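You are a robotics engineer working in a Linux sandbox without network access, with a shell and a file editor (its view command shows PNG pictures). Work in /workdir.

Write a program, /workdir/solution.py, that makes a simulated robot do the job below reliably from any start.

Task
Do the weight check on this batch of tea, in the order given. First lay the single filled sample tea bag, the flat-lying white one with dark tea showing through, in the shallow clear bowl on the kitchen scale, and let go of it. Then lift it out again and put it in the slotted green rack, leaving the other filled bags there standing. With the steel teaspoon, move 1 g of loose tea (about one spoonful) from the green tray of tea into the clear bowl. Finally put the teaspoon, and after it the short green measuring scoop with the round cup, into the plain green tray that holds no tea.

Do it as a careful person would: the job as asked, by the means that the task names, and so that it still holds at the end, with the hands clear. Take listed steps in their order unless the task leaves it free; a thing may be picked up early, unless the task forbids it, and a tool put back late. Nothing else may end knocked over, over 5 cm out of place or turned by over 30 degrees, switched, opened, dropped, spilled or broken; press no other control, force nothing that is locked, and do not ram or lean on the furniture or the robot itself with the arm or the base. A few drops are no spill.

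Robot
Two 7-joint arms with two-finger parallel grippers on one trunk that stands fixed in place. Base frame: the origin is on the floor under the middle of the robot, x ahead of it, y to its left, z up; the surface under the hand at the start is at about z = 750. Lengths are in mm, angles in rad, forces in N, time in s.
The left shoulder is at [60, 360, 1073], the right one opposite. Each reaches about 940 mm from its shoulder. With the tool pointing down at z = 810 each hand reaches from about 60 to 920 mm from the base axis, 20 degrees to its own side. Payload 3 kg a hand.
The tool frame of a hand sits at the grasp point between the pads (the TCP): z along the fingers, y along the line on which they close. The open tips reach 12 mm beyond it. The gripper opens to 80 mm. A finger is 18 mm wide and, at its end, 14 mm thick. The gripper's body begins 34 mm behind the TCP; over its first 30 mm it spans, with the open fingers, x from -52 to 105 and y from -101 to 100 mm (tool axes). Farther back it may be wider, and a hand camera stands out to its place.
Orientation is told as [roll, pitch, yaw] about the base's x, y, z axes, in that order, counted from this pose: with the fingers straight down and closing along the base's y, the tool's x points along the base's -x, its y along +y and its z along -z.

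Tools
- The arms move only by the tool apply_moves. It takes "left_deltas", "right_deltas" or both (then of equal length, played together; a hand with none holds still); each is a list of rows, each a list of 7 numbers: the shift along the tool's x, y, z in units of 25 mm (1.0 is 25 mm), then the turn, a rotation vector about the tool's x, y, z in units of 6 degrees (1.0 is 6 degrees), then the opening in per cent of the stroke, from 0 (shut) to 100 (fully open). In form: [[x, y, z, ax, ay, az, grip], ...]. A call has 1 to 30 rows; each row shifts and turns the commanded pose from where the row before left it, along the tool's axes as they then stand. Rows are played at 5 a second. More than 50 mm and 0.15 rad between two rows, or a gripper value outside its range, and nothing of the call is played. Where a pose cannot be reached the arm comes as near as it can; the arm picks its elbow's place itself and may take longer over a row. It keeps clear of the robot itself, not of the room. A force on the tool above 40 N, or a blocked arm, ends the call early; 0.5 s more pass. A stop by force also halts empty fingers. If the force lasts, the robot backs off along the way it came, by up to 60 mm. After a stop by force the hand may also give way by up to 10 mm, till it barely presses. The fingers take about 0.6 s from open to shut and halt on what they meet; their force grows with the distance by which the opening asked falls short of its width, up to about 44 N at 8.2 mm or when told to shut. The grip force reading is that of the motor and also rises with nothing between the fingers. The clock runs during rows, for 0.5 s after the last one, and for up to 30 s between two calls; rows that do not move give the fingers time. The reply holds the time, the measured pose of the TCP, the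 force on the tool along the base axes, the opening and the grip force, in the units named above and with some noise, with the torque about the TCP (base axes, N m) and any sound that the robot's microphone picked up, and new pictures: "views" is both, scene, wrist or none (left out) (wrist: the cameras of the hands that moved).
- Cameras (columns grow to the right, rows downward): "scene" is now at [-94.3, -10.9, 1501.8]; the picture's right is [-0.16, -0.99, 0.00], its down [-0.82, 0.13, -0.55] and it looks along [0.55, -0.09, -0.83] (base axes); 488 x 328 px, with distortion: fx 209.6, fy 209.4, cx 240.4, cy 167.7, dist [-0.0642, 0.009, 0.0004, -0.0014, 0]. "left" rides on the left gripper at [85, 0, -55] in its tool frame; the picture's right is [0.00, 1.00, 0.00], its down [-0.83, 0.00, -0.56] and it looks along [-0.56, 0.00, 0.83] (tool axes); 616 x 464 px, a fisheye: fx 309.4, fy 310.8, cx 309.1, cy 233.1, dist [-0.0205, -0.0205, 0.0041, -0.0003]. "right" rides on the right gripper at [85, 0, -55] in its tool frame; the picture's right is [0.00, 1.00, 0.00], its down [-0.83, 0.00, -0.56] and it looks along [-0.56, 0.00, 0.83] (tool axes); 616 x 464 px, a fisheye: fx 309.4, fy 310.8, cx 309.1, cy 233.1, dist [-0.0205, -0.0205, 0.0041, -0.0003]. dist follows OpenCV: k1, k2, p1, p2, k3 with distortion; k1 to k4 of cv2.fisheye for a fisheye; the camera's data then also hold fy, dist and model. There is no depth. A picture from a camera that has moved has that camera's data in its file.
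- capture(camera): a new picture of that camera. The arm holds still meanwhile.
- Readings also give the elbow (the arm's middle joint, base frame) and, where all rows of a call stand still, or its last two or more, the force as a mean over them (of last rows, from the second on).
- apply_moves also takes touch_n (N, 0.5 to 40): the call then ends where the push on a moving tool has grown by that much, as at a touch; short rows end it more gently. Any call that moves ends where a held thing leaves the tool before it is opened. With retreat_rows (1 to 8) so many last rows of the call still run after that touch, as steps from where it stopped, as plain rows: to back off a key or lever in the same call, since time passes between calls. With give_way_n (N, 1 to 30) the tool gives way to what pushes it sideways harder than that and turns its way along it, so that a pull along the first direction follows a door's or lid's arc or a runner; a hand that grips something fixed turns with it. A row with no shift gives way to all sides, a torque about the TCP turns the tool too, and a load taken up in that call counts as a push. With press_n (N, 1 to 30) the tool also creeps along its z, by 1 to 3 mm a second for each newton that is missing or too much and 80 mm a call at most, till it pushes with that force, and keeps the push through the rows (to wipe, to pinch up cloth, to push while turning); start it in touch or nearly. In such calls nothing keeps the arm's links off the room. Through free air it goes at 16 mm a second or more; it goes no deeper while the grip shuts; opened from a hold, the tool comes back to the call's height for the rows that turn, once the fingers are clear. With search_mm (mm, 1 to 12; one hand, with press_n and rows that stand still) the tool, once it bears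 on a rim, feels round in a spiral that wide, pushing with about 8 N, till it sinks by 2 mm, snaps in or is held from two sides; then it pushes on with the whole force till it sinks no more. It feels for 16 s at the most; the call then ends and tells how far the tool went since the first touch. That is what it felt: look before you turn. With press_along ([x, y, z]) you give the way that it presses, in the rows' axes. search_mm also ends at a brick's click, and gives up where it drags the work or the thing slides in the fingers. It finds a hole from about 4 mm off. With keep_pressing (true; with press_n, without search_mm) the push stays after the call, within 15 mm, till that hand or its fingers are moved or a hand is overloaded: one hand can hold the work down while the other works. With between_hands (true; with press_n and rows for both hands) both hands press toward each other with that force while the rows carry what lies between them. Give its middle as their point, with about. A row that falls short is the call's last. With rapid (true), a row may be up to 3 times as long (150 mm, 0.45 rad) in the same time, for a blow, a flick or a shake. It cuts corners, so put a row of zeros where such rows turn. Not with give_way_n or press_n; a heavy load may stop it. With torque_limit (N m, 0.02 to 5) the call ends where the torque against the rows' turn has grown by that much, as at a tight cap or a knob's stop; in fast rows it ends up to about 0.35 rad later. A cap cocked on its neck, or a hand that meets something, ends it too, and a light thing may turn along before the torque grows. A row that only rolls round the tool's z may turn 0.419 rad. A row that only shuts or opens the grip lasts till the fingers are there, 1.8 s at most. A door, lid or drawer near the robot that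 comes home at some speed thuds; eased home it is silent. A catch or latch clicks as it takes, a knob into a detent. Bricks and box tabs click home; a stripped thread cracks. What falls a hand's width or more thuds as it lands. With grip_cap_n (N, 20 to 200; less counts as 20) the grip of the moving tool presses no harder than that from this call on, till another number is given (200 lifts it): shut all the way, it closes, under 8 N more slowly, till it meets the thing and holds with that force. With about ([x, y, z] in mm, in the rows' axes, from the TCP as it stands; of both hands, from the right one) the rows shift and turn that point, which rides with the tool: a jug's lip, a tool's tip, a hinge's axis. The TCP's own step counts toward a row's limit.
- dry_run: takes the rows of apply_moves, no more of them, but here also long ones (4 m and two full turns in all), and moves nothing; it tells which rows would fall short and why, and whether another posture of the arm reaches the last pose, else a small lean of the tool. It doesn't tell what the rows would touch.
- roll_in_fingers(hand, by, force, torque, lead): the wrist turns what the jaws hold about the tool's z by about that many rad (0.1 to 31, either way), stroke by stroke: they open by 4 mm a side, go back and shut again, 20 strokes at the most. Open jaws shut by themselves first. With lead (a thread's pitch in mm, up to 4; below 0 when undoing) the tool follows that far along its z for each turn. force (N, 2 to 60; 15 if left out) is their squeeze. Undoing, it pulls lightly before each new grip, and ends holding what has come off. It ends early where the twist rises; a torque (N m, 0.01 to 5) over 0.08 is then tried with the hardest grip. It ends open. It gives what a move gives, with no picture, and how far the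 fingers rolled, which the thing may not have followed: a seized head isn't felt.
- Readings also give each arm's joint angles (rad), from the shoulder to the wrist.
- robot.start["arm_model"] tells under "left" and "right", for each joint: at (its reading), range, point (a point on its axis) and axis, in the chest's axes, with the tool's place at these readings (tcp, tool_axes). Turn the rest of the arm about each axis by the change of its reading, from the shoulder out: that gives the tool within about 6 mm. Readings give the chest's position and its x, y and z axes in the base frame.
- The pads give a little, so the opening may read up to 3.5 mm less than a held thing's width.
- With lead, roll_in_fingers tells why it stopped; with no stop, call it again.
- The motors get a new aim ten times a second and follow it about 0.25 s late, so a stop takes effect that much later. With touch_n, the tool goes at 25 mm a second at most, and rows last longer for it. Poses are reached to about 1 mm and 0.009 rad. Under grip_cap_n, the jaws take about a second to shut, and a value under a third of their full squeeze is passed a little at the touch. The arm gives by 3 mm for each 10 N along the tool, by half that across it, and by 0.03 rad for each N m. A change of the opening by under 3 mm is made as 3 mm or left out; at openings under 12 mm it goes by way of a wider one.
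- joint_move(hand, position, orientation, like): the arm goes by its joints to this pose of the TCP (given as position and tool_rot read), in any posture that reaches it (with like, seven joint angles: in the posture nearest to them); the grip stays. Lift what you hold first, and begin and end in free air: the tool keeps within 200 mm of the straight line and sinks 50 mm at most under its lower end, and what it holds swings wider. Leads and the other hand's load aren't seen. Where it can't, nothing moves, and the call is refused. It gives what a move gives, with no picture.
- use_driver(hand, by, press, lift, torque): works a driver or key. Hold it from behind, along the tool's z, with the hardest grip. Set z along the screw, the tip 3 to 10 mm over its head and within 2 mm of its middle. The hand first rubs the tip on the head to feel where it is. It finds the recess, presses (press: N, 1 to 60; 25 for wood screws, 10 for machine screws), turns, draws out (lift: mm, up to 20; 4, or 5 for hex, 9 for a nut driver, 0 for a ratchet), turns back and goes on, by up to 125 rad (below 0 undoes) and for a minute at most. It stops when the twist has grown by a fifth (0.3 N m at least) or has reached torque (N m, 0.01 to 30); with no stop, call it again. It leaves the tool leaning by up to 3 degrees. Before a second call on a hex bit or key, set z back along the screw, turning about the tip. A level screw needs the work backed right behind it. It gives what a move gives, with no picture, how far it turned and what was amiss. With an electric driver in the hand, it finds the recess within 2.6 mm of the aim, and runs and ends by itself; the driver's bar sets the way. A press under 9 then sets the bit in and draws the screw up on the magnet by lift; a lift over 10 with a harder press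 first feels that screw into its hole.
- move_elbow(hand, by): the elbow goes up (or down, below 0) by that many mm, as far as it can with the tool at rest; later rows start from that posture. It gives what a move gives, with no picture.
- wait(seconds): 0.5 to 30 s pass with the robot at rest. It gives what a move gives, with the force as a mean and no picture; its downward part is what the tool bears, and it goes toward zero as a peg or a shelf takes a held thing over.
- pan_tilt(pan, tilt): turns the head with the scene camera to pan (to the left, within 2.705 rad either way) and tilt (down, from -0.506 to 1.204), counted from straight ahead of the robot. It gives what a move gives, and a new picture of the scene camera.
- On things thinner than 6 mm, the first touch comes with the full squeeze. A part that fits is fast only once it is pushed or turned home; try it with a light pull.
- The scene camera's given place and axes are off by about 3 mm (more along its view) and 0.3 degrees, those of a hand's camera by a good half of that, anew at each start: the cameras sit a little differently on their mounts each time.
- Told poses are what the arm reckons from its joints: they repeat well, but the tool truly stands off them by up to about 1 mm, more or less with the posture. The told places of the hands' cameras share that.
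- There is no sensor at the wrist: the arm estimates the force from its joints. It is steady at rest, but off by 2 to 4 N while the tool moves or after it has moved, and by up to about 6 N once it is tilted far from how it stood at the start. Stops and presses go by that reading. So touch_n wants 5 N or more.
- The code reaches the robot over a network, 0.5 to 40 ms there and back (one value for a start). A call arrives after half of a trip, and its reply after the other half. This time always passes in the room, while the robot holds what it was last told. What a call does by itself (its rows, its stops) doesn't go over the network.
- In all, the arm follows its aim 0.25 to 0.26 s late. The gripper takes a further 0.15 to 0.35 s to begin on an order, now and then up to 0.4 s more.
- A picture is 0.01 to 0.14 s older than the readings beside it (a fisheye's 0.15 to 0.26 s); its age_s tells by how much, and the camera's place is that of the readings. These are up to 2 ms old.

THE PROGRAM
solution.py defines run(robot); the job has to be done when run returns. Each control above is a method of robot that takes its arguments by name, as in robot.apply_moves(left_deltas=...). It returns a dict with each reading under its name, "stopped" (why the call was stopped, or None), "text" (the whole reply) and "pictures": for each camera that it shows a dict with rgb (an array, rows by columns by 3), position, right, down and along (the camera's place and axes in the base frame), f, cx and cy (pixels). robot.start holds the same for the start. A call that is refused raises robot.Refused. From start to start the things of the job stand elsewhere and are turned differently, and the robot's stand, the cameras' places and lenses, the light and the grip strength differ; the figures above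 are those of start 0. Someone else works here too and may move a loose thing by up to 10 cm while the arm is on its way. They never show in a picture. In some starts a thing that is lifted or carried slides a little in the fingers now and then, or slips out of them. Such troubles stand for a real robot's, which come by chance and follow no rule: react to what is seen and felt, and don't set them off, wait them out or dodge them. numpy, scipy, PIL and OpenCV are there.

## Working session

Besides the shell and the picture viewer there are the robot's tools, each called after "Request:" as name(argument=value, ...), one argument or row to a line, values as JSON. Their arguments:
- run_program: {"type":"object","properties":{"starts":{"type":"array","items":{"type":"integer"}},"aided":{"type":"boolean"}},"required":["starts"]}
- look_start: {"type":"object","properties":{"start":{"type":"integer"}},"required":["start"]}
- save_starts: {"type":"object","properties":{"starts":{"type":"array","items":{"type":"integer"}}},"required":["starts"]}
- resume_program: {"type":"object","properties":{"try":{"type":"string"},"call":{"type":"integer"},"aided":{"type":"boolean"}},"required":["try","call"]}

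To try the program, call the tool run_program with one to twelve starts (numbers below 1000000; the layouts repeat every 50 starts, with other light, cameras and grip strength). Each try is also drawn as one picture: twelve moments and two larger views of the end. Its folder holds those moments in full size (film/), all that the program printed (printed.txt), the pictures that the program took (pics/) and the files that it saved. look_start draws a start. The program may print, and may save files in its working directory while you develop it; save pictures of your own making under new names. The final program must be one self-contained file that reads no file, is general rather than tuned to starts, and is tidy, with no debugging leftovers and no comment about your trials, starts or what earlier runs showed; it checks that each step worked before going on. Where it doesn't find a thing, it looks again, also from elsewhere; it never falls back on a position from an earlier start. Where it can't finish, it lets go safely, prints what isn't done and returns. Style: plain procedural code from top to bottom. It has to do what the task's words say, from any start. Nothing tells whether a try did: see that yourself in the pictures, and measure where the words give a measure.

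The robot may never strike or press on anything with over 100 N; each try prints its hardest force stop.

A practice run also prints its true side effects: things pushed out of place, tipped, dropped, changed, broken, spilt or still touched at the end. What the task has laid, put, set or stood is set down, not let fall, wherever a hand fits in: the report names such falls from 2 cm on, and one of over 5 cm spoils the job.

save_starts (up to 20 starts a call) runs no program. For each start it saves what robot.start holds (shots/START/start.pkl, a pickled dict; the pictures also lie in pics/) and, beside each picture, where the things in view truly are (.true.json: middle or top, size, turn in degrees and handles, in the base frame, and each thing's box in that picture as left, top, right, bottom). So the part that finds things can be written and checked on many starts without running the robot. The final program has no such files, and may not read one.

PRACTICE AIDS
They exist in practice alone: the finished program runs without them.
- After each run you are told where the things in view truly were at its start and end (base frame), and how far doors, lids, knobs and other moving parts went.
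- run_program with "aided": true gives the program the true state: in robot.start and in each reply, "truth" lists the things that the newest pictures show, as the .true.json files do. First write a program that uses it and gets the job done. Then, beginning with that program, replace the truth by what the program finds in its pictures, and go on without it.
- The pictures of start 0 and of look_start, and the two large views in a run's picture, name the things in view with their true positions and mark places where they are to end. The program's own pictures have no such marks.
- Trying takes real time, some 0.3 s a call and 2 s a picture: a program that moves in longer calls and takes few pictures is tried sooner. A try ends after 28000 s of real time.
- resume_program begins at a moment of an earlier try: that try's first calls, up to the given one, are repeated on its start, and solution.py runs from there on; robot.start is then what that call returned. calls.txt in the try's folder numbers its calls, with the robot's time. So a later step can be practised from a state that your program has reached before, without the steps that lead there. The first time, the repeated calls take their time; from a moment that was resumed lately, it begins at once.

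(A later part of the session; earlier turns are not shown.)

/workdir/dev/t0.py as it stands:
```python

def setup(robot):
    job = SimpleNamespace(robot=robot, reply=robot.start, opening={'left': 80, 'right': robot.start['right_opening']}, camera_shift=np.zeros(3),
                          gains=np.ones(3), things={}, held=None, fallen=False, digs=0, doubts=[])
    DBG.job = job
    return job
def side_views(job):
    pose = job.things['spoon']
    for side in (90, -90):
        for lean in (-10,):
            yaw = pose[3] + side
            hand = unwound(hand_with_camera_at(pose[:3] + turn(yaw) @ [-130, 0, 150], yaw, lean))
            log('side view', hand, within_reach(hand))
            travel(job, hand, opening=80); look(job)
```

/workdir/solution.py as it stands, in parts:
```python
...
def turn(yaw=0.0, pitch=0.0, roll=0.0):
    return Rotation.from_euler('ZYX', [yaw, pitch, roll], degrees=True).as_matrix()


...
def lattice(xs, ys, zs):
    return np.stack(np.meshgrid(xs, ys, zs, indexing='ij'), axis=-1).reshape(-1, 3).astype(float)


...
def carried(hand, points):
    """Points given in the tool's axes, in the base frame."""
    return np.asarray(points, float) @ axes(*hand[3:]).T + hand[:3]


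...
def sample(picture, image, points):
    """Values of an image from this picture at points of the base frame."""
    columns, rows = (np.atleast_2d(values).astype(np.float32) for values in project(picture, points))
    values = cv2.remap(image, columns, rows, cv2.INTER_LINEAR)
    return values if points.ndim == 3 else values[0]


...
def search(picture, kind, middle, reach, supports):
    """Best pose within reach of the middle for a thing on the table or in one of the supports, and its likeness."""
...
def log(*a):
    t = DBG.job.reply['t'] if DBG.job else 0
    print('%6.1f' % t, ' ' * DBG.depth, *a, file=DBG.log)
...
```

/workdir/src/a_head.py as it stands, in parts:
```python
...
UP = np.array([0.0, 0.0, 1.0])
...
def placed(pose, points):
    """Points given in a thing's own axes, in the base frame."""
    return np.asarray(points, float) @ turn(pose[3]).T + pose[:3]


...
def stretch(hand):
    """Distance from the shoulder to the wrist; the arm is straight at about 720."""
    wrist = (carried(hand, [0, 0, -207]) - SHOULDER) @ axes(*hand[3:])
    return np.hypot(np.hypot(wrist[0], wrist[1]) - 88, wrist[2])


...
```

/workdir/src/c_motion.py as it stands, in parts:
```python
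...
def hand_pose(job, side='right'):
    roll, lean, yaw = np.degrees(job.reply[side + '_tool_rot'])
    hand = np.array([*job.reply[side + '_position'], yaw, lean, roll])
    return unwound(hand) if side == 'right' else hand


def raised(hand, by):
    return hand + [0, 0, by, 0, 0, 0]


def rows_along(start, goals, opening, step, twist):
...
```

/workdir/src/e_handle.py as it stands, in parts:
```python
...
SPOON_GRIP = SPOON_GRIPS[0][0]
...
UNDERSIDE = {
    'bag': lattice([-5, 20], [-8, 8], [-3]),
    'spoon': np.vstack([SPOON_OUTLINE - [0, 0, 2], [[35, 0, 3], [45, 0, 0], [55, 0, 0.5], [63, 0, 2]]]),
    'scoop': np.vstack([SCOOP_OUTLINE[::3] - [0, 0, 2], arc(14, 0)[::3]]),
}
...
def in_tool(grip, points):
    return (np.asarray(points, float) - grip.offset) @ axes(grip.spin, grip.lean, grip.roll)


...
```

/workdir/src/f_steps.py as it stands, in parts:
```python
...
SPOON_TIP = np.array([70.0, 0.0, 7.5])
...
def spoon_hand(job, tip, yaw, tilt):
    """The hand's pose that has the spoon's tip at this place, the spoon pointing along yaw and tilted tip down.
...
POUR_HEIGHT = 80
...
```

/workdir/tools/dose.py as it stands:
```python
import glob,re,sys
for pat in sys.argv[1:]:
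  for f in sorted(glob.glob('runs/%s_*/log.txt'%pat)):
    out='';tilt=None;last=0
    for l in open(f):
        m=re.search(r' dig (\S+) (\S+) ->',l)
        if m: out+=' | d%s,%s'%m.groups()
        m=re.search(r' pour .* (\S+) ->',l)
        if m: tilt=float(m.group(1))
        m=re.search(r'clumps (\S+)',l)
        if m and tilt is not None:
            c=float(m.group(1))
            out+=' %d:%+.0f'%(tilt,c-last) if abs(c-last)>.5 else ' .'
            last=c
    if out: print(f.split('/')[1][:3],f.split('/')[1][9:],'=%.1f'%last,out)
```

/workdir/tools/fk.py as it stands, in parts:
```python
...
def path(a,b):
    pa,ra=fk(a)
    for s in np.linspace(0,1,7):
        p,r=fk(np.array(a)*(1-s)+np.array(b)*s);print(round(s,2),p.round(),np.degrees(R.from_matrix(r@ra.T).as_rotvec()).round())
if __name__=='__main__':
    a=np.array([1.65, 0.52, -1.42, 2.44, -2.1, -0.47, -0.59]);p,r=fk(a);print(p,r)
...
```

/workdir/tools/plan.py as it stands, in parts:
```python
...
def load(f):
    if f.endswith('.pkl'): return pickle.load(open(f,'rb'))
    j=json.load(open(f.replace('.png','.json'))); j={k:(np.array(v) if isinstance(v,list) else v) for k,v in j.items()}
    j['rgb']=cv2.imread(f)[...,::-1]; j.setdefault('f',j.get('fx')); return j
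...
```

```bash
cd /workdir; cat src/e_handle.py; cat src/b_vision.py
```

```text
# ---------------------------------------------------------------- picking up and setting down

def grips(offsets, spins, leans, rolls, opening, cap, skew_cost=0.0):
    """Ways to hold a thing, the better ones first in each list. Offset and spin are the hand's, in the thing's axes."""
    return [SimpleNamespace(offset=np.array(offset, float), spin=spin, lean=lean, roll=roll, opening=opening, cap=cap,
                            cost=2 * offsets.index(offset) + 0.25 * abs(lean - leans[0]) + 0.8 * abs(roll)
                            + skew_cost * abs(wrap(spin, 180)))
            for offset, spin, lean, roll in itertools.product(offsets, spins, leans, rolls)]


BAG_PINCHES = [(10, 0, 17), (0, 0, 17), (22, 0, 17), (30, 0, 17), (30, 8, 17), (30, -8, 17), (-12, 0, 17), (-24, 0, 17)]
BAG_GRIPS = grips(BAG_PINCHES, range(0, 360, 15), (0, -10, 10), (0,), 42, 20)
BAG_GRIPS_FOR_RACK = grips(BAG_PINCHES, (90, -90), (-10, 0, -15), (0,), 42, 20)
BAG_CORNERS = [(x, y, z) for z in (-15, 17) for x in (38, -38) for y in (0, 22, -22)]
BAG_CORNER_GRIPS = grips(BAG_CORNERS, range(0, 360, 15), (0, 15, -15, 30, -30), (0,), 34, 20)
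SPOON_GRIPS = {side: grips([(-15, 0, 16 + abs(side))], (180,), (20,), (6 * side,), 26, 200) for side in (-1, 0, 1)}
SPOON_GRIP = SPOON_GRIPS[0][0]
SPOON_NECK_GRIPS = [grip for roll, height in ((0, 14), (10, 17), (15, 18), (20, 19.5))
                    for grip in grips([(11, 0, height)], (0, 180), (0, 10), {roll, -roll}, 20, 200)]
SPOON_TURNING_GRIPS = grips([(-35, 0, 22), (-50, 0, 22)], (180, 0), (0, 10), (22, -22), 22, 200)
SPOON_DRAGS = grips([(47, 0, 21), (-55, 0, 21)], range(0, 360, 30), (0, 10, -10, 20, -20, 30), (0,), 0, 200)
SCOOP_SPINS = [half + spin for half in (0, 180) for spin in range(-54, 55, 18)]
SCOOP_GRIPS = grips([(0, 0, 27)], SCOOP_SPINS, (0, -10, 10), (0, 5, -5), 68, 20, 0.05)
SLANTED_SCOOP_GRIPS = grips([(0, 0, 27)], SCOOP_SPINS, (0, -10, 10, -20, 20), range(-15, 16, 5), 68, 20, 0.05)
SCOOP_DRAGS = grips([(0, 0, 28), (0, 0, 31)], range(0, 360, 15), (0, -10, 10), range(-20, 21, 10), 6, 200)

# The openings that show that a thing is held, the one that frees it, and the points of it that touch down first.
HELD_OPENING = {'bag': (0.7, 12), 'spoon': (0.6, 12), 'scoop': (10, 58)}
RELEASE_OPENING = {'bag': 32, 'spoon': 18, 'scoop': 59}
UNDERSIDE = {
    'bag': lattice([-5, 20], [-8, 8], [-3]),
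    'spoon': np.vstack([SPOON_OUTLINE - [0, 0, 2], [[35, 0, 3], [45, 0, 0], [55, 0, 0.5], [63, 0, 2]]]),
    'scoop': np.vstack([SCOOP_OUTLINE[::3] - [0, 0, 2], arc(14, 0)[::3]]),
}
HANGING_BAG = lattice([-35, 0, 35], [-35, 0, 35], [90])


def hand_for(pose, grip):
    return unwound([*placed(pose, grip.offset), pose[3] + grip.spin, grip.lean, grip.roll])


def in_tool(grip, points):
    return (np.asarray(points, float) - grip.offset) @ axes(grip.spin, grip.lean, grip.roll)


def awkwardness(things, hand):
    """Cost of a pose for being close to other things, and for the stretch of the arm and the twist of its wrist."""
    closeness = min(max(0, 18 - headroom(things, carried(hand, HAND), 14)), 30)
    twist = abs(hand[3] - easy_yaw(hand))
    return closeness / 2 + max(0, stretch(hand) - 695) / 2 + twist / 60 + max(0, twist - 140) / 3


def fitting(job, kind, choices, shift=(0, 0)):
    """The grips that there is room for, if the thing lay this far from its place."""
    others, pose = without(job.things, kind), job.things[kind] + [*shift, 0, 0]
    return [grip for grip in choices if fits(others, hand_for(pose, grip), grip.opening)]


def choose_grip(job, kind, choices):
    others = without(job.things, kind)
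    hands = [(hand_for(job.things[kind], grip), grip) for grip in fitting(job, kind, choices)]
    best = cheapest(job, [(grip.cost + awkwardness(others, hand), hand, grip) for hand, grip in hands])
    return best and best[2]


def holding(job):
    return job.held is not None and HELD_OPENING[job.held][0] < job.reply['right_opening'] < HELD_OPENING[job.held][1]


def dangles(job):
    """Whether the bag hangs down by its whole length: it was taken by one end, or has slid to its thin seam."""
    return job.held == 'bag' and (abs(job.grip.offset[0]) > 35 or job.reply['right_opening'] < 1.55)


def check_hold(job):
    if not holding(job):
        raise Mishap(f'the {job.held} is not in the fingers')


def agree(pose, other):
    return np.linalg.norm(pose[:2] - other[:2]) < 12 and abs(wrap(pose[3] - other[3])) < 10


def approach(job, kind, choices):
    """Bring the open fingers over a thing and see that it is still there; follow it if it isn't. Returns the grip."""
    unmoved = False
    for _ in range(5):
        grip = choose_grip(job, kind, choices)
        if not grip:
            raise Mishap(f'there is no room to take the {kind}')
        before = job.things[kind]
        travel(job, raised(hand_for(before, grip), 55), opening=grip.opening)
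        pose, surplus = spot(job, look(job), kind, before, 120)
        if surplus > -0.1 and agree(pose, before):
            job.things[kind] = before + [*(pose - before)[:3] / 2, wrap(pose[3] - before[3]) / 2]
            return grip
        if unmoved:
            return grip
        if surplus > 0:
            job.things[kind] = pose
        locate(job, kind)
        unmoved = agree(job.things[kind], before)
    raise Mishap(f'the {kind} does not stay in place')


def reach_for(job, kind, choices, deeper):
    """Lower the fingers to a thing, and this much deeper unless they touch. Returns the grip and whether they did."""
    grip = approach(job, kind, choices)
    hand = hand_for(job.things[kind], grip)
    hand[3] = hand_pose(job)[3] + wrap(hand[3] - hand_pose(job)[3])
    move_freely(job, [raised(hand, 36)])
    touched = move(job, [raised(hand, 8)], step=5, touch_n=8) or move(job, [raised(hand, -deeper)], step=1, touch_n=6)
    if hand_pose(job)[2] > hand[2] + 6:
        raise Mishap(f'the fingers met something above the {kind}')
    return grip, touched


def drag(job, kind, choices, way):
    """Draw a thing over the table through these shifts from its place, with the fingertips pressed into it."""
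    for shift in way:
        choices = fitting(job, kind, choices, shift)
    reach_for(job, kind, choices, 8)
    stopped = move(job, [hand_pose(job) + [*shift, 0, 0, 0, 0] for shift in way], step=8)
    job.things[kind] = job.things[kind] + [*way[-1], 0, 0]
    move(job, [], opening=0, rest=4)
    if stopped:
        raise Mishap(stopped)
    move_freely(job, [raised(hand_pose(job), 45)], step=8)


def lane(job):
    """The x of the bare strip between the table's edge and the containers."""
    return job.things['rack'][0] - 72


def lift(job):
    """Lift the held thing, and take it away from the table's edge as soon as there is room."""
    start, body = hand_pose(job), np.vstack([HAND, finger_points(job.reply['right_opening']), job.load])
    shifts, way = np.linspace(np.clip(lane(job) - job.origin[0], 0, 70), 0, 5), []
    for height in (9, 20, 40, 60):
        hands = [start + [shift, 0, height, 0, 0, 0] for shift in shifts]
        way.append(next((hand for hand in hands if headroom(job.things, carried(hand, body), 12) > 12), hands[-1]))
    move_freely(job, way, step=12)


def pick_up(job, kind, choices):
    grip, touched = reach_for(job, kind, choices, 8 if kind == 'spoon' else 0)
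    if touched and kind != 'bag':
        move(job, [raised(hand_pose(job), 1.2)])
    move(job, [], opening=0, rest=1, grip_cap_n=grip.cap)
    move(job, [], rest=3)
    job.held, job.grip, job.source, job.origin = kind, grip, hand_pose(job), job.things.pop(kind)
    job.middle, job.load = in_tool(grip, [0, 0, 0]), in_tool(grip, UNDERSIDE[kind])
    job.droop, job.laden, job.fallen = 0.0, False, False
    check_hold(job)
    lift(job)
    check_hold(job)


def carry(job, goal, **options):
    """Travel with the held thing, leaving room for it to swing in the fingers."""
    load = HANGING_BAG if dangles(job) else job.load
    travel(job, goal, [load @ turn(0, angle) for angle in (-20, 0, 20)], job.middle, **options)
    check_hold(job)


def carry_round(job, goal):
    """Carry by way of the lane, where a thing that slips does the least harm."""
    start = hand_pose(job)
    bends = [drawn_in(np.array([x, hand[1], TABLE + 90, *hand[3:]]))
             for x, hand in ((min(start[0], lane(job)), start), (lane(job), goal))]
    for hand in [*bends, goal] if abs(goal[1] - start[1]) > 80 else [goal]:
        if not dangles(job):
            carry(job, hand)
    if dangles(job):
        raise Mishap('the bag has slid in the fingers')


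def pose_of_held(job, hand):
    """Where the held thing will lie if it is let go at this pose of the hand."""
    middle = carried(hand, job.middle)
    return np.array([*middle[:2], ground(without(job.things, *LOOSE), middle), wrap(hand[3] - job.grip.spin)])


def choose_drop(job, place, spots, spins, leans, rolls):
    """The pose that sets the held thing down most nearly flat at one of these spots of a container."""
    container, options = job.things[place], []
    for (rank, spot_in_place), spin, lean, roll in itertools.product(enumerate(spots), spins, leans, rolls):
        target = placed(container, [*spot_in_place, 0])
        hand = unwound([*target, container[3] + spin, lean, roll])
        hand[:2] += (target - carried(hand, job.middle))[:2]
        hand[2] += 1 - headroom(job.things, carried(hand, job.load), 2)
        fall = max(0, -slack(job.things, hand, RELEASE_OPENING[job.held]))
        hand[2] += fall
        if fall < 12 and within_reach(hand):
            cost = 3 * carried(hand, job.middle)[2] + rank + abs(roll) / 3 + awkwardness(job.things, hand)
            options.append((cost, hand))
    best = cheapest(job, options)
    if not best:
        raise Mishap(f'there is no room for the {job.held} in the {place}')
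    return best[1]


def set_down(job, hand):
    """Lower the held thing to this pose or till it touches, let go of it and draw back."""
    carry(job, raised(hand, 14))
    move(job, [hand], step=2.5, touch_n=6)
    job.things[job.held] = pose_of_held(job, hand_pose(job))
    move(job, [], opening=RELEASE_OPENING[job.held], rest=3)
    job.held = None
    move_freely(job, [raised(hand_pose(job), 45)], step=12)


def bare_places(job):
    """Places in the lane between the bag and the scale, those with the most bare table round them first."""
    places = lattice([lane(job)], job.things['rack'][1] - [355, 395, 315, 435, 275, 235], [TABLE])
    around = lattice(range(-50, 81, 10), range(-70, 71, 10), [0])
    return sorted(places, key=lambda place: ground(job.things, place + around).mean())


def spare_place(job):
    """A pose of the hand low over bare table."""
    return np.array([*(bare_places(job)[0] + [16, 0, 50]), 0, 0, 0])


def shed_bag(job):
    """If the bag doesn't show where it was let go of, it may cling to the fingers: spread them low over the table."""
    travel(job, viewpoint(job, 'bag'))
    pose, surplus = spot(job, look(job), 'bag', job.things['bag'], 130)
    if surplus <= 0 or np.linalg.norm(pose[:2] - job.things['bag'][:2]) > 30:
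        travel(job, spare_place(job), [HANGING_BAG])
        move(job, [raised(spare_place(job), height) for height in (-15, 10, -15, 10)], opening=80, rest=8)
        job.fallen = True


def is_put_in(job, kind, place, choices):
    """Whether a thing is in a container. If it fell there, that only counts where it can't be taken again."""
    locate(job, kind)
    return lies_in(job, kind, place) and not (job.fallen and choose_grip(job, kind, choices))


def put_in(job, place, spots, spins, leans, rolls=(0,)):
    """Set the held thing down in a container, and see that it lies there."""
    kind = job.held
    hand = choose_drop(job, place, spots, spins, leans, rolls)
    carry_round(job, raised(hand, 70))
    check_in_passing(job, look(job), place)
    set_down(job, hand)
    if kind == 'bag':
        shed_bag(job)
    locate(job, kind)
    if not lies_in(job, kind, place):
        raise Mishap(f'the {kind} is not in the {place}')


# ---------------------------------------------------------------- seeing

def project(picture, points):
    """Columns and rows at which a hand's fisheye camera shows these points."""
    seen = (points - picture['position']) @ np.array([picture['right'], picture['down'], picture['along']]).T
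    radius = np.hypot(seen[..., 0], seen[..., 1]) + 1e-9
    angle = np.minimum(np.arctan2(radius, seen[..., 2]), 1.5)
    scale = angle * np.polyval([*picture['dist'][3::-1], 1.0], angle ** 2) / radius
    return picture['f'] * scale * seen[..., 0] + picture['cx'], picture['fy'] * scale * seen[..., 1] + picture['cy']


def sample(picture, image, points):
    """Values of an image from this picture at points of the base frame."""
    columns, rows = (np.atleast_2d(values).astype(np.float32) for values in project(picture, points))
    values = cv2.remap(image, columns, rows, cv2.INTER_LINEAR)
    return values if points.ndim == 3 else values[0]


def white_balance(picture):
    """Gains for red, green and blue that take the tint out of the bright, nearly colourless parts of a picture."""
    rgb = picture['rgb'].reshape(-1, 3) + 4.0
    gains = rgb[:, 1:2] / rgb
    pale = (np.abs(np.log(gains)).max(axis=1) < 0.25) & (rgb[:, 1] > 110) & (rgb.max(axis=1) < 250)
    return np.median(gains[pale], axis=0) if pale.sum() > 5000 else np.ones(3)


def colour_maps(picture, gains, opening):
    """For each colour a map that is +1 where it shows, -1 where it doesn't, and 0 where the hand hides the view."""
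    rgb = (cv2.GaussianBlur(picture['rgb'].astype(np.float32), (0, 0), 0.6) + 4) * gains
    red, blue = np.log(rgb[..., 0] / rgb[..., 1]), np.log(rgb[..., 2] / rgb[..., 1])
    light = rgb.max(axis=2)
    neutral = ramp(np.abs(red), 0.25, 0.1) * ramp(np.abs(blue), 0.3, 0.15)
    shade = cv2.GaussianBlur(np.log(rgb + 20), (0, 0), 0.8)
    slope = np.linalg.norm(np.gradient(shade, axis=(0, 1)), axis=(0, 3))
    maps = {
        'contour': ramp(slope, 0.02, 0.08),
        'red': ramp(red, 0.15, 0.35) * ramp(blue, 0.2, 0.1) * ramp(blue, -0.4, -0.25),
        'pink': ramp(red, 0.12, 0.3) * ramp(blue, 0.04, 0.13),
        'green': ramp(red, -0.03, -0.17) * ramp(blue, -0.45, -0.65) * ramp(light, 45, 70),
        'greenish': ramp(red, 0.0, -0.1) * ramp(light, 55, 85),
        'pale': ramp(red, 0.05, -0.08) * ramp(blue, -0.12, -0.25) * ramp(blue, -0.8, -0.6),
        'white': neutral * ramp(light, 95, 135),
        'grey': neutral * ramp(light, 65, 95),
        'steel': ramp(red, 0.42, 0.2) * (0.6 + 0.4 * ramp(light, 70, 110)) * ramp(red, -0.3, -0.15),
        'not green': ramp(red, -0.3, -0.1) * ramp(red, 0.42, 0.2),
        'dark': ramp(light, 105, 70),
        'coloured': 0.5 + 0.5 * ramp(np.abs(red), 0.15, 0.3),
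        'dim': ramp(np.abs(red), 0.3, 0.15) * 3 * np.log(230 / np.clip(light, 90, 230)),
    }
    rows, columns = np.indices(light.shape)
    across, down = (columns - picture['cx']) / picture['f'], (rows - picture['cy']) / picture['fy']
    fingers = (down > 0.24) & (np.abs(across) > np.arctan(opening / 220) - 0.04)
    free = (np.hypot(across, down) < 1.05) & (down < 0.5) & ~fingers
    return {name: ((2 * image - 1) * free).astype(np.float32) for name, image in maps.items()}


def likeness(picture, kind, pose):
    """How well the picture shows this kind of thing at this pose: 1 at the best, 0 for a blank."""
    return sum(weights @ sample(picture, picture['maps'][colour], placed(pose, points))
               for colour, points, weights in SHAPES[kind][0])


def sharpen(picture, kind, pose):
    """The best pose close to a rough one, and its likeness."""
    def shifted(step):
        return pose + [step[0], step[1], 0, step[2] * (SHAPES[kind][1] > 1)]
    best = minimize(lambda step: -likeness(picture, kind, shifted(step)), np.zeros(3), method='Nelder-Mead',
                    options={'initial_simplex': np.vstack([np.zeros(3), np.diag([2.5, 2.5, 2.0])]) - 0.5,
                             'xatol': 0.1, 'fatol': 1e-4})
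    return shifted(best.x), -best.fun


def search(picture, kind, middle, reach, supports):
    """Best pose within reach of the middle for a thing on the table or in one of the supports, and its likeness."""
    cell = 2.5
    parts, period = SHAPES[kind]
    border = int(max(np.linalg.norm(points[:, :2], axis=1).max() for _, points, _ in parts) / cell) + 2
    steps = cell * np.arange(-int(reach / cell) - border, int(reach / cell) + border + 1)
    floor = lattice(middle[0] + steps, middle[1] + steps, [0]).reshape(len(steps), len(steps), 3)
    floor[..., 2] = ground(supports, floor)
    plans = [cv2.GaussianBlur(sample(picture, picture['maps'][colour], floor + UP * points[:, 2].mean()), (0, 0), 0.6)
             for colour, points, _ in parts]
    floor = floor[border:-border, border:-border]
    found = []
    for yaw in range(0, period, 4):
        total = 0
        for plan, (_, points, weights) in zip(plans, parts):
            kernel = np.zeros((2 * border + 1, 2 * border + 1), np.float32)
            cells = np.rint(points @ turn(yaw).T / cell).astype(int) + border
            np.add.at(kernel, (cells[:, 0], cells[:, 1]), weights)
            total = total + cv2.filter2D(plan, -1, kernel)[border:-border, border:-border]
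        total = np.where(floor[..., 2] < TABLE + 50, total, -1)
        at = np.unravel_index(np.argmax(total), total.shape)
        found.append((total[at], np.array([*floor[at], wrap(yaw + 45, period) - 45 if period > 1 else 0])))
    found.sort(key=lambda entry: -entry[0])
    return max((sharpen(picture, kind, pose) for _, pose in found[:4]), key=lambda entry: entry[1])
```

```bash
cd /workdir; python3 tools/dose.py 075 073 070 | cut -c1-260
```

```text
075 127 =12.1  | d0,81 24:+1 . . 45:+3 . . 57:+1 . . . | d-30,77 . . . . . . 44:+2 . . . 56:+1 59:+1 | d30,73 . . 30:+1 . . 39:+2
075 177 =13.0  | d0,81 24:+1 . . . 51:+2 55:+3 . . . . . | d-30,73 . . . . . . 42:+1 . . . 54:+1 . | d30,73 18:+1 . . . 36:+3
075 227 =14.5  | d0,81 24:+5 30:+5 . 36:+4
075 70 =13.6  | d0,81 24:+4 32:+2 . . 41:+1 . . 50:+6
075 71 =11.4  | d0,81 24:+1 35:+2 39:+1 . 47:+4 . . . 59:+3 | d-30,73 . . . . 36:+1
075 72 =10.7  | d0,81 24:+1 . 40:+1 . 50:+1 54:+2 57:+4 | d-30,73 . .
075 73 =11.8  | d0,81 24:+2 34:+4 37:+4 40:+1 . | d-30,73 18:+1 . . 33:+1
075 74 =15.1  | d0,81 24:+1 35:+4 . 41:+2 44:+2 47:+1 | d-30,73 . 24:+5
073 27 =11.2  | d0,81 . . | d-30,77 24:+1 . 40:+1 . . . . 62:+3 | d30,77 . . . . 40:+1 . . . | d0,83 21:+1 . . . . . . . . . 57:+2 60:+1
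073 77 =15.1  | d0,81 24:+1 35:+3 39:+1 . . . . . . . | d-30,77 . 31:+1 34:+1 37:+3 . . . . 52:+5
```

```bash
cd /workdir; tail -8 runs/076_start1/calls.txt | cut -c1-400; cat tools/jt.py; cat runs/076_start1/printed.txt | cut -c1-300 | head -20; grep -n "survey" runs/076_start1/log.txt | cut -c1-500
```

```text
141 209.6 s dry_run
142 209.6 s dry_run
143 209.6 s dry_run
144 209.7 s dry_run
145 209.7 s dry_run
146 209.7 s dry_run
147 209.7 s dry_run
148 209.8 s dry_run
import pickle,glob,sys,numpy as np
np.set_printoptions(precision=2,suppress=True,linewidth=200)
for d in sys.argv[1:]:
    J=[(f.split('/')[-1][1:-4],pickle.load(open(f,'rb'))) for f in sorted(glob.glob(d+'/p*.pkl'))[:70]]
    A=np.array([p['last']['right_joint angles'] for n,p in J])
    print(d,'min',A.min(0),'max',A.max(0))
    if len(sys.argv)==2:
        for (n,p),a in zip(J,A): print(n.ljust(22),a,p['hand'].round(),np.round(p['last']['right_elbow']))
the hand did not get there
Traceback (most recent call last):
  File "solution.py", line 1370, in run
    pour(job, job.things['bowl'][:3] + turn(yaw) @ next(spots), yaw, 64, dwell=3); weigh_by_eye(job)
    ~~~~^^^^^^^^^^^^^^^^^^^^^^^^^^^^^^^^^^^^^^^^^^^^^^^^^^^^^^^^^^^^^^^^^^^^^^^^^
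  File "solution.py", line 1325, in w
    try: r = fn(job, *a, **k)
             ~~^^^^^^^^^^^^^^
  File "solution.py", line 1104, in pour
    move_freely(job, [tilted, *[tipped] * (dwell + 1), tilted, level], step=20)
    ~~~~~~~~~~~^^^^^^^^^^^^^^^^^^^^^^^^^^^^^^^^^^^^^^^^^^^^^^^^^^^^^^^^^^^^^^^^
  File "solution.py", line 376, in move_freely
    raise Mishap('the hand did not get there')
<run_path>.Mishap: the hand did not get there

During handling of the above exception, another exception occurred:

Traceback (most recent call last):
1:  18.1  survey (tea tray plain tray rack basket bowl bag spoon scoop) -> None {'tea tray': [798.0, -81.0, 750.0, 2.0], 'plain tray': [792.0, 85.0, 750.0, 3.0], 'rack': [633.0, 310.0, 750.0, -1.0], 'basket': [749.0, -410.0, 750.0, -1.0], 'bowl': [728.0, -267.0, 750.0, 0.0], 'bag': [592.0, 116.0, 750.0, -182.0], 'spoon': [552.0, -94.0, 750.0, -29.0], 'scoop': [531.0, -203.0, 750.0, -22.0]}
```

```bash
cd /workdir; sed -n 112,126p runs/076_start1/calls.txt | cut -c1-300; ls runs/076_start1 | head -60; python3 - <<'E'
import pickle
s=pickle.load(open('shots/0/start.pkl','rb'))
for j in s['arm_model']['right']['joints'] if isinstance(s['arm_model']['right'],dict) and 'joints' in s['arm_model']['right'] else [s['arm_model']['right']]: print(j)
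E
```

```text
112 190.8 s capture
113 193.1 s apply_moves
114 194.3 s apply_moves
115 195.6 s apply_moves
116 199.1 s apply_moves
117 200.3 s apply_moves
118 201.8 s apply_moves
119 202.5 s apply_moves
120 202.6 s capture
121 204.9 s apply_moves
122 208.0 s apply_moves
123 208.9 s apply_moves
124 209.1 s dry_run
125 209.2 s dry_run
126 209.2 s dry_run
calls.txt
film
film.png
log.txt
p001_survey.pkl
p002_survey.pkl
p003_survey.pkl
p004_survey.pkl
p005_survey.pkl
p006_calibrate_camera.pkl
p007_calibrate_camera.pkl
p008_locate.pkl
p009_locate.pkl
p010_locate.pkl
p011_locate.pkl
p012_roll_of_spoon.pkl
p013_approach.pkl
p014_measure_spoon.pkl
p015_weigh_by_eye.pkl
p016_weigh_by_eye.pkl
p017_weigh_by_eye.pkl
p018_measure_spoon.pkl
p019_weigh_by_eye.pkl
p020_weigh_by_eye.pkl
p021_weigh_by_eye.pkl
p022_measure_spoon.pkl
p023_weigh_by_eye.pkl
p024_weigh_by_eye.pkl
p025_weigh_by_eye.pkl
p026_measure_spoon.pkl
p027_weigh_by_eye.pkl
p028_weigh_by_eye.pkl
pics
printed.txt
solution.py
{'at': [0.09687, 0.07348, 0.03107, 2.08497, -0.00262, 0.98279, 0.12985], 'range': [[-2.86234, 2.86234], [-1.72788, 1.72788], [-2.86234, 2.86234], [0.10472, 3.03687], [-2.86234, 2.86234], [-0.57596, 3.12414], [-3.64774, 2.07694]], 'point': [[60.0, -360.0, 0.0], [60.0, -360.0, 0.0], [83.1, -357.8, 315.1], [164.7, -347.2, 309.1], [527.0, -300.3, 164.9], [527.0, -300.3, 164.9], [614.3, -288.9, 57.9]], 'axis': [[0.0, 0.0, 1.0], [-0.0968, 0.9953, 0.0], [0.0731, 0.0071, 0.9973], [-0.1276, 0.9918, 0.0023], [0.8253, 0.1075, -0.5543], [-0.1291, 0.9916, 0.0], [0.0005, 0.0001, -1.0]], 'slides': [False, False, False, False, False, False, False], 'tcp': [614.4, -288.9, -42.1], 'tool_axes': [[-1.0, 0.0003, -0.0005], [0.0003, 1.0, 0.0001], [0.0005, 0.0001, -1.0]]}
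```

```bash
cd /workdir; cat tools/build.sh; cat > dev/t9.py <<'E'

def run(robot):
    job = setup(robot)
    job.things = {k: np.array(v, float) for k, v in {'tea tray': [798.0, -81.0, 750.0, 2.0], 'plain tray': [792.0, 85.0, 750.0, 3.0], 'rack': [633.0, 310.0, 750.0, -1.0], 'basket': [749.0, -410.0, 750.0, -1.0], 'bowl': [728.0, -267.0, 750.0, 0.0], 'bag': [592.0, 116.0, 750.0, -182.0], 'scoop': [531.0, -203.0, 750.0, -22.0]}.items()}
    job.opening['right'] = 0
    job.held = 'spoon'; job.grip = SPOON_GRIP; job.tip = in_tool(SPOON_GRIP, SPOON_TIP); job.droop = 1.0
    job.middle, job.load = in_tool(SPOON_GRIP, [0, 0, 0]), in_tool(SPOON_GRIP, UNDERSIDE['spoon'])
    print(hand_pose(job), stretch(hand_pose(job)))
    tray = job.things['tea tray']
    for slant, along in ((0, -30), (0, -55), (-30, -30)):
        place, yaw = placed(tray, [along, 0, 0]), tray[3] + slant
        tipped = spoon_hand(job, place + UP * POUR_HEIGHT, yaw, 68)
        rows = rows_along(hand_pose(job), [raised(tipped, 80), tipped], 0, 150, 30)
        print(tipped, stretch(tipped), stretch(raised(tipped, 80)), len(rows), job.robot.dry_run(right_deltas=rows)['text'][:600])
E
tools/build.sh dbg dev/t0.py dev/t9.py
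```

```text
#!/bin/bash
# build.sh [dbg] [extra files]
cd /workdir; cat src/[a-f]_*.py > solution.py
if [ "$1" = dbg ]; then shift; cat dev/dbg.py "$@" >> solution.py; fi
python3 -m py_compile solution.py && wc -l solution.py
1381 solution.py
```

Request:
resume_program(
  try="076_start1",
  call=123,
  aided=true,
)

```text
start 1: the program ran to its end; ended at 209 s after 3 calls; force stops 0; side effects: teaspoon is still touched; picture: runs/077_start1/film.png
truly, at the start (base frame, mm): sample tea bag middle [590.0, 117.0, 757.0], turned -90.0 degrees; weighing bowl middle [729.0, -264.0, 801.0], turned -90.0 degrees; slotted rack middle [801.0, 315.0, 781.0], turned -90.0 degrees; teaspoon middle [552.0, -93.0, 757.0], turned -29.0 degrees; tea tray middle [802.0, -80.0, 780.0], turned -89.0 degrees; bright green tray middle [791.0, 86.0, 780.0], turned -87.0 degrees; measuring scoop middle [542.0, -210.0, 763.0], turned -22.0 degrees; filled tea bag middle [703.0, 223.0, 825.0], turned -89.0 degrees; filled tea bag middle [723.0, 223.0, 825.0], turned -90.0 degrees; tare button middle [639.0, -251.0, 772.0], slid to -0.0 (shut 0.0, open 2.0); filled tea bag middle [740.0, 223.0, 824.0], turned -89.0 degrees; power button middle [645.0, -231.0, 772.0], slid to -0.0 (shut 0.0, open 2.0); filled tea bag middle [757.0, 222.0, 826.0], turned -90.0 degrees; filled tea bag middle [710.0, 299.0, 825.0], turned -89.0 degrees; empty tea bag middle [677.0, -407.0, 758.0]; empty tea bag middle [676.0, -402.0, 756.0]
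truly, at the end (base frame, mm): sample tea bag middle [590.0, 117.0, 757.0], turned -90.0 degrees; weighing bowl middle [729.0, -264.0, 801.0], turned -90.0 degrees; slotted rack middle [801.0, 315.0, 781.0], turned -90.0 degrees; teaspoon middle [706.0, -264.0, 891.0], turned 0.0 degrees; tea tray middle [802.0, -80.0, 780.0], turned -89.0 degrees; bright green tray middle [791.0, 86.0, 780.0], turned -87.0 degrees; measuring scoop middle [542.0, -210.0, 763.0], turned -22.0 degrees; kitchen scale middle [706.0, -258.0, 766.0], turned -105.0 degrees; tare button middle [639.0, -251.0, 772.0], slid to -0.0 (shut 0.0, open 2.0); power button middle [645.0, -231.0, 772.0], slid to -0.0 (shut 0.0, open 2.0); empty tea bag middle [766.0, -416.0, 797.0]; pink basket middle [747.0, -413.0, 786.0], turned -91.0 degrees; bag bundle middle [795.0, -414.0, 798.0], turned -91.0 degrees; empty tea bag middle [676.0, -402.0, 756.0]; empty tea bag middle [677.0, -407.0, 758.0]; empty tea bag middle [667.0, -408.0, 754.0]
truly, parts that move: tare button slides from 0 (shut) to 2 (open) mm: -0 at the start, -0 to -0 on the way, -0 at the end; power button slides from 0 (shut) to 2 (open) mm: -0 at the start, -0 to -0 on the way, -0 at the end
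[ 704.7 -263.2  910.   181.1  -40.1    0.3] 718.7622150884438
[742.6 -82.9 911.6 182.  -47.    0. ] 818.7543230695713 826.3779794726112 3 right hand would fall short: row 1, 2, 3 (row 1: the arm is stretched; short by 98.0 mm and 0.052 rad; no clear posture reaches the last pose from here)
[717.7 -83.8 911.6 182.  -47.    0. ] 794.7141365578082 802.5347989734652 3 right hand would fall short: row 1, 2, 3 (row 1: the arm is stretched; short by 94.0 mm and 0.07 rad; no clear posture reaches the last pose from here)
[738.2 -80.6 910.  152.  -47.  -20. ] 702.0091401149483 705.194034108204 3 right hand would fall short: row 1, 2 (row 1: the arm is stretched; short by 97.0 mm and 0.384 rad; another posture of the arm reaches the last pose)
```

```bash
cd /workdir; tools/build.sh >/dev/null; cat > tools/ld.py <<'E'
import re,glob,pickle,sys,numpy as np,cv2
sys.path.insert(0,'/workdir')
from solution import *
def cases():
    for f in sorted(glob.glob('runs/076_*/log.txt')):
        d=f[:-8]; L=open(f).read().splitlines(); slip=None
        for i,l in enumerate(L):
            m=re.search(r'measure_spoon -> \[(.*?)\]',l)
            if m: slip=np.array(m.group(1).split(),float)
            if ' dig ' in l and '!!' not in l:
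                try:
                    a=re.search(r'clumps (\S+) p(\d+)',L[i-1]); b=re.search(r'clumps (\S+) p(\d+)',L[i+1]); c=re.search(r'clumps (\S+) p(\d+)',L[i+3])
                    ld=lambda m: pickle.load(open(glob.glob(d+'/p%03d_*.pkl'%int(m.group(2)))[0],'rb'))
                    yield d[9:], slip, ld(a), ld(b), ld(c), float(c.group(1))-float(b.group(1))
                except Exception as e: pass
def view(p,slip,s=0.25):
    xs,ys=np.arange(15,80,s),np.arange(-22,22,s)
    pts=lattice(xs,ys,[6]).reshape(len(xs),len(ys),3)[::-1,::-1]
    pivot=np.array([-15,0,7]); R=turn(0,slip[1]-8)@turn(0,0,slip[2]-2.5)@turn(0,8)
    t=in_tool(SPOON_GRIP,(pts+[slip[0],0,0]-pivot)@R.T+pivot)
    return sample(p,p['rgb'],carried(p['hand'],t))
if __name__=='__main__':
    T=[]
    for n,slip,a,b,c,N in cases():
        v=np.hstack([view(a,slip,.5),view(b,slip,.5)]).copy(); cv2.putText(v,'%s %.0f'%(n[5:],N),(2,12),0,.45,(255,255,0),1); T.append((N,v))
    T.sort(key=lambda t:t[0]); T=[t[1] for t in T]
    while len(T)%8: T.append(T[0]*0)
    cv2.imwrite('view/loads.png',np.vstack([np.hstack(T[i:i+8]) for i in range(0,len(T),8)])[...,::-1])
E
python3 tools/ld.py
```

```text
(no output)
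```

View /workdir/view/loads.png

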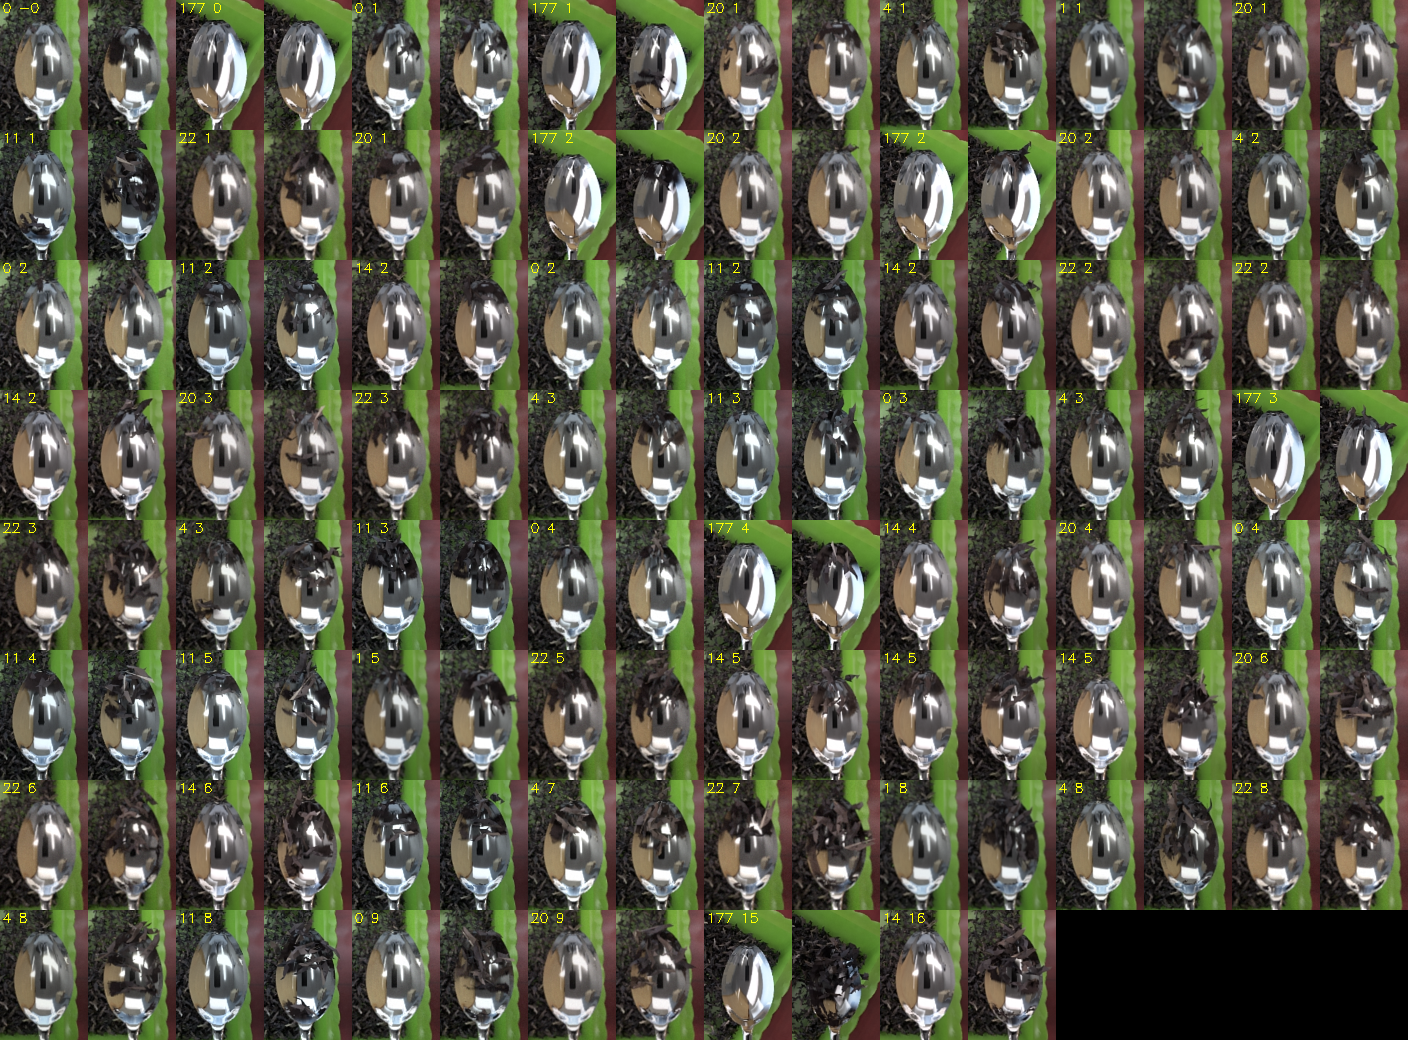

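```bash
cd /workdir; cat > tools/emp.py <<'E'
import sys; sys.path.insert(0,'tools')
from ld import *
T=[]
for pat in sys.argv[1:]:
  for f in sorted(glob.glob('runs/%s_*/log.txt'%pat)):
    d=f[:-8]; L=open(f).read().splitlines(); dug=False
    for l in L:
        if ' dig ' in l: dug=True
        m=re.search(r'measure_spoon -> \[(.*?)\] p(\d+)',l)
        if m and dug:
            p=pickle.load(open(glob.glob(d+'/p%03d_*.pkl'%int(m.group(2)))[0],'rb'))
            v=view(p,np.array(m.group(1).split(),float),.4).copy(); cv2.putText(v,d[5:8]+' '+d[14:],(2,12),0,.45,(255,255,0),1); T.append(v)
while len(T)%12: T.append(T[0]*0)
cv2.imwrite('view/emp.png',np.vstack([np.hstack(T[i:i+12]) for i in range(0,len(T),12)])[...,::-1])
E
python3 tools/emp.py 075 073 069 052
```

```text
(no output)
```

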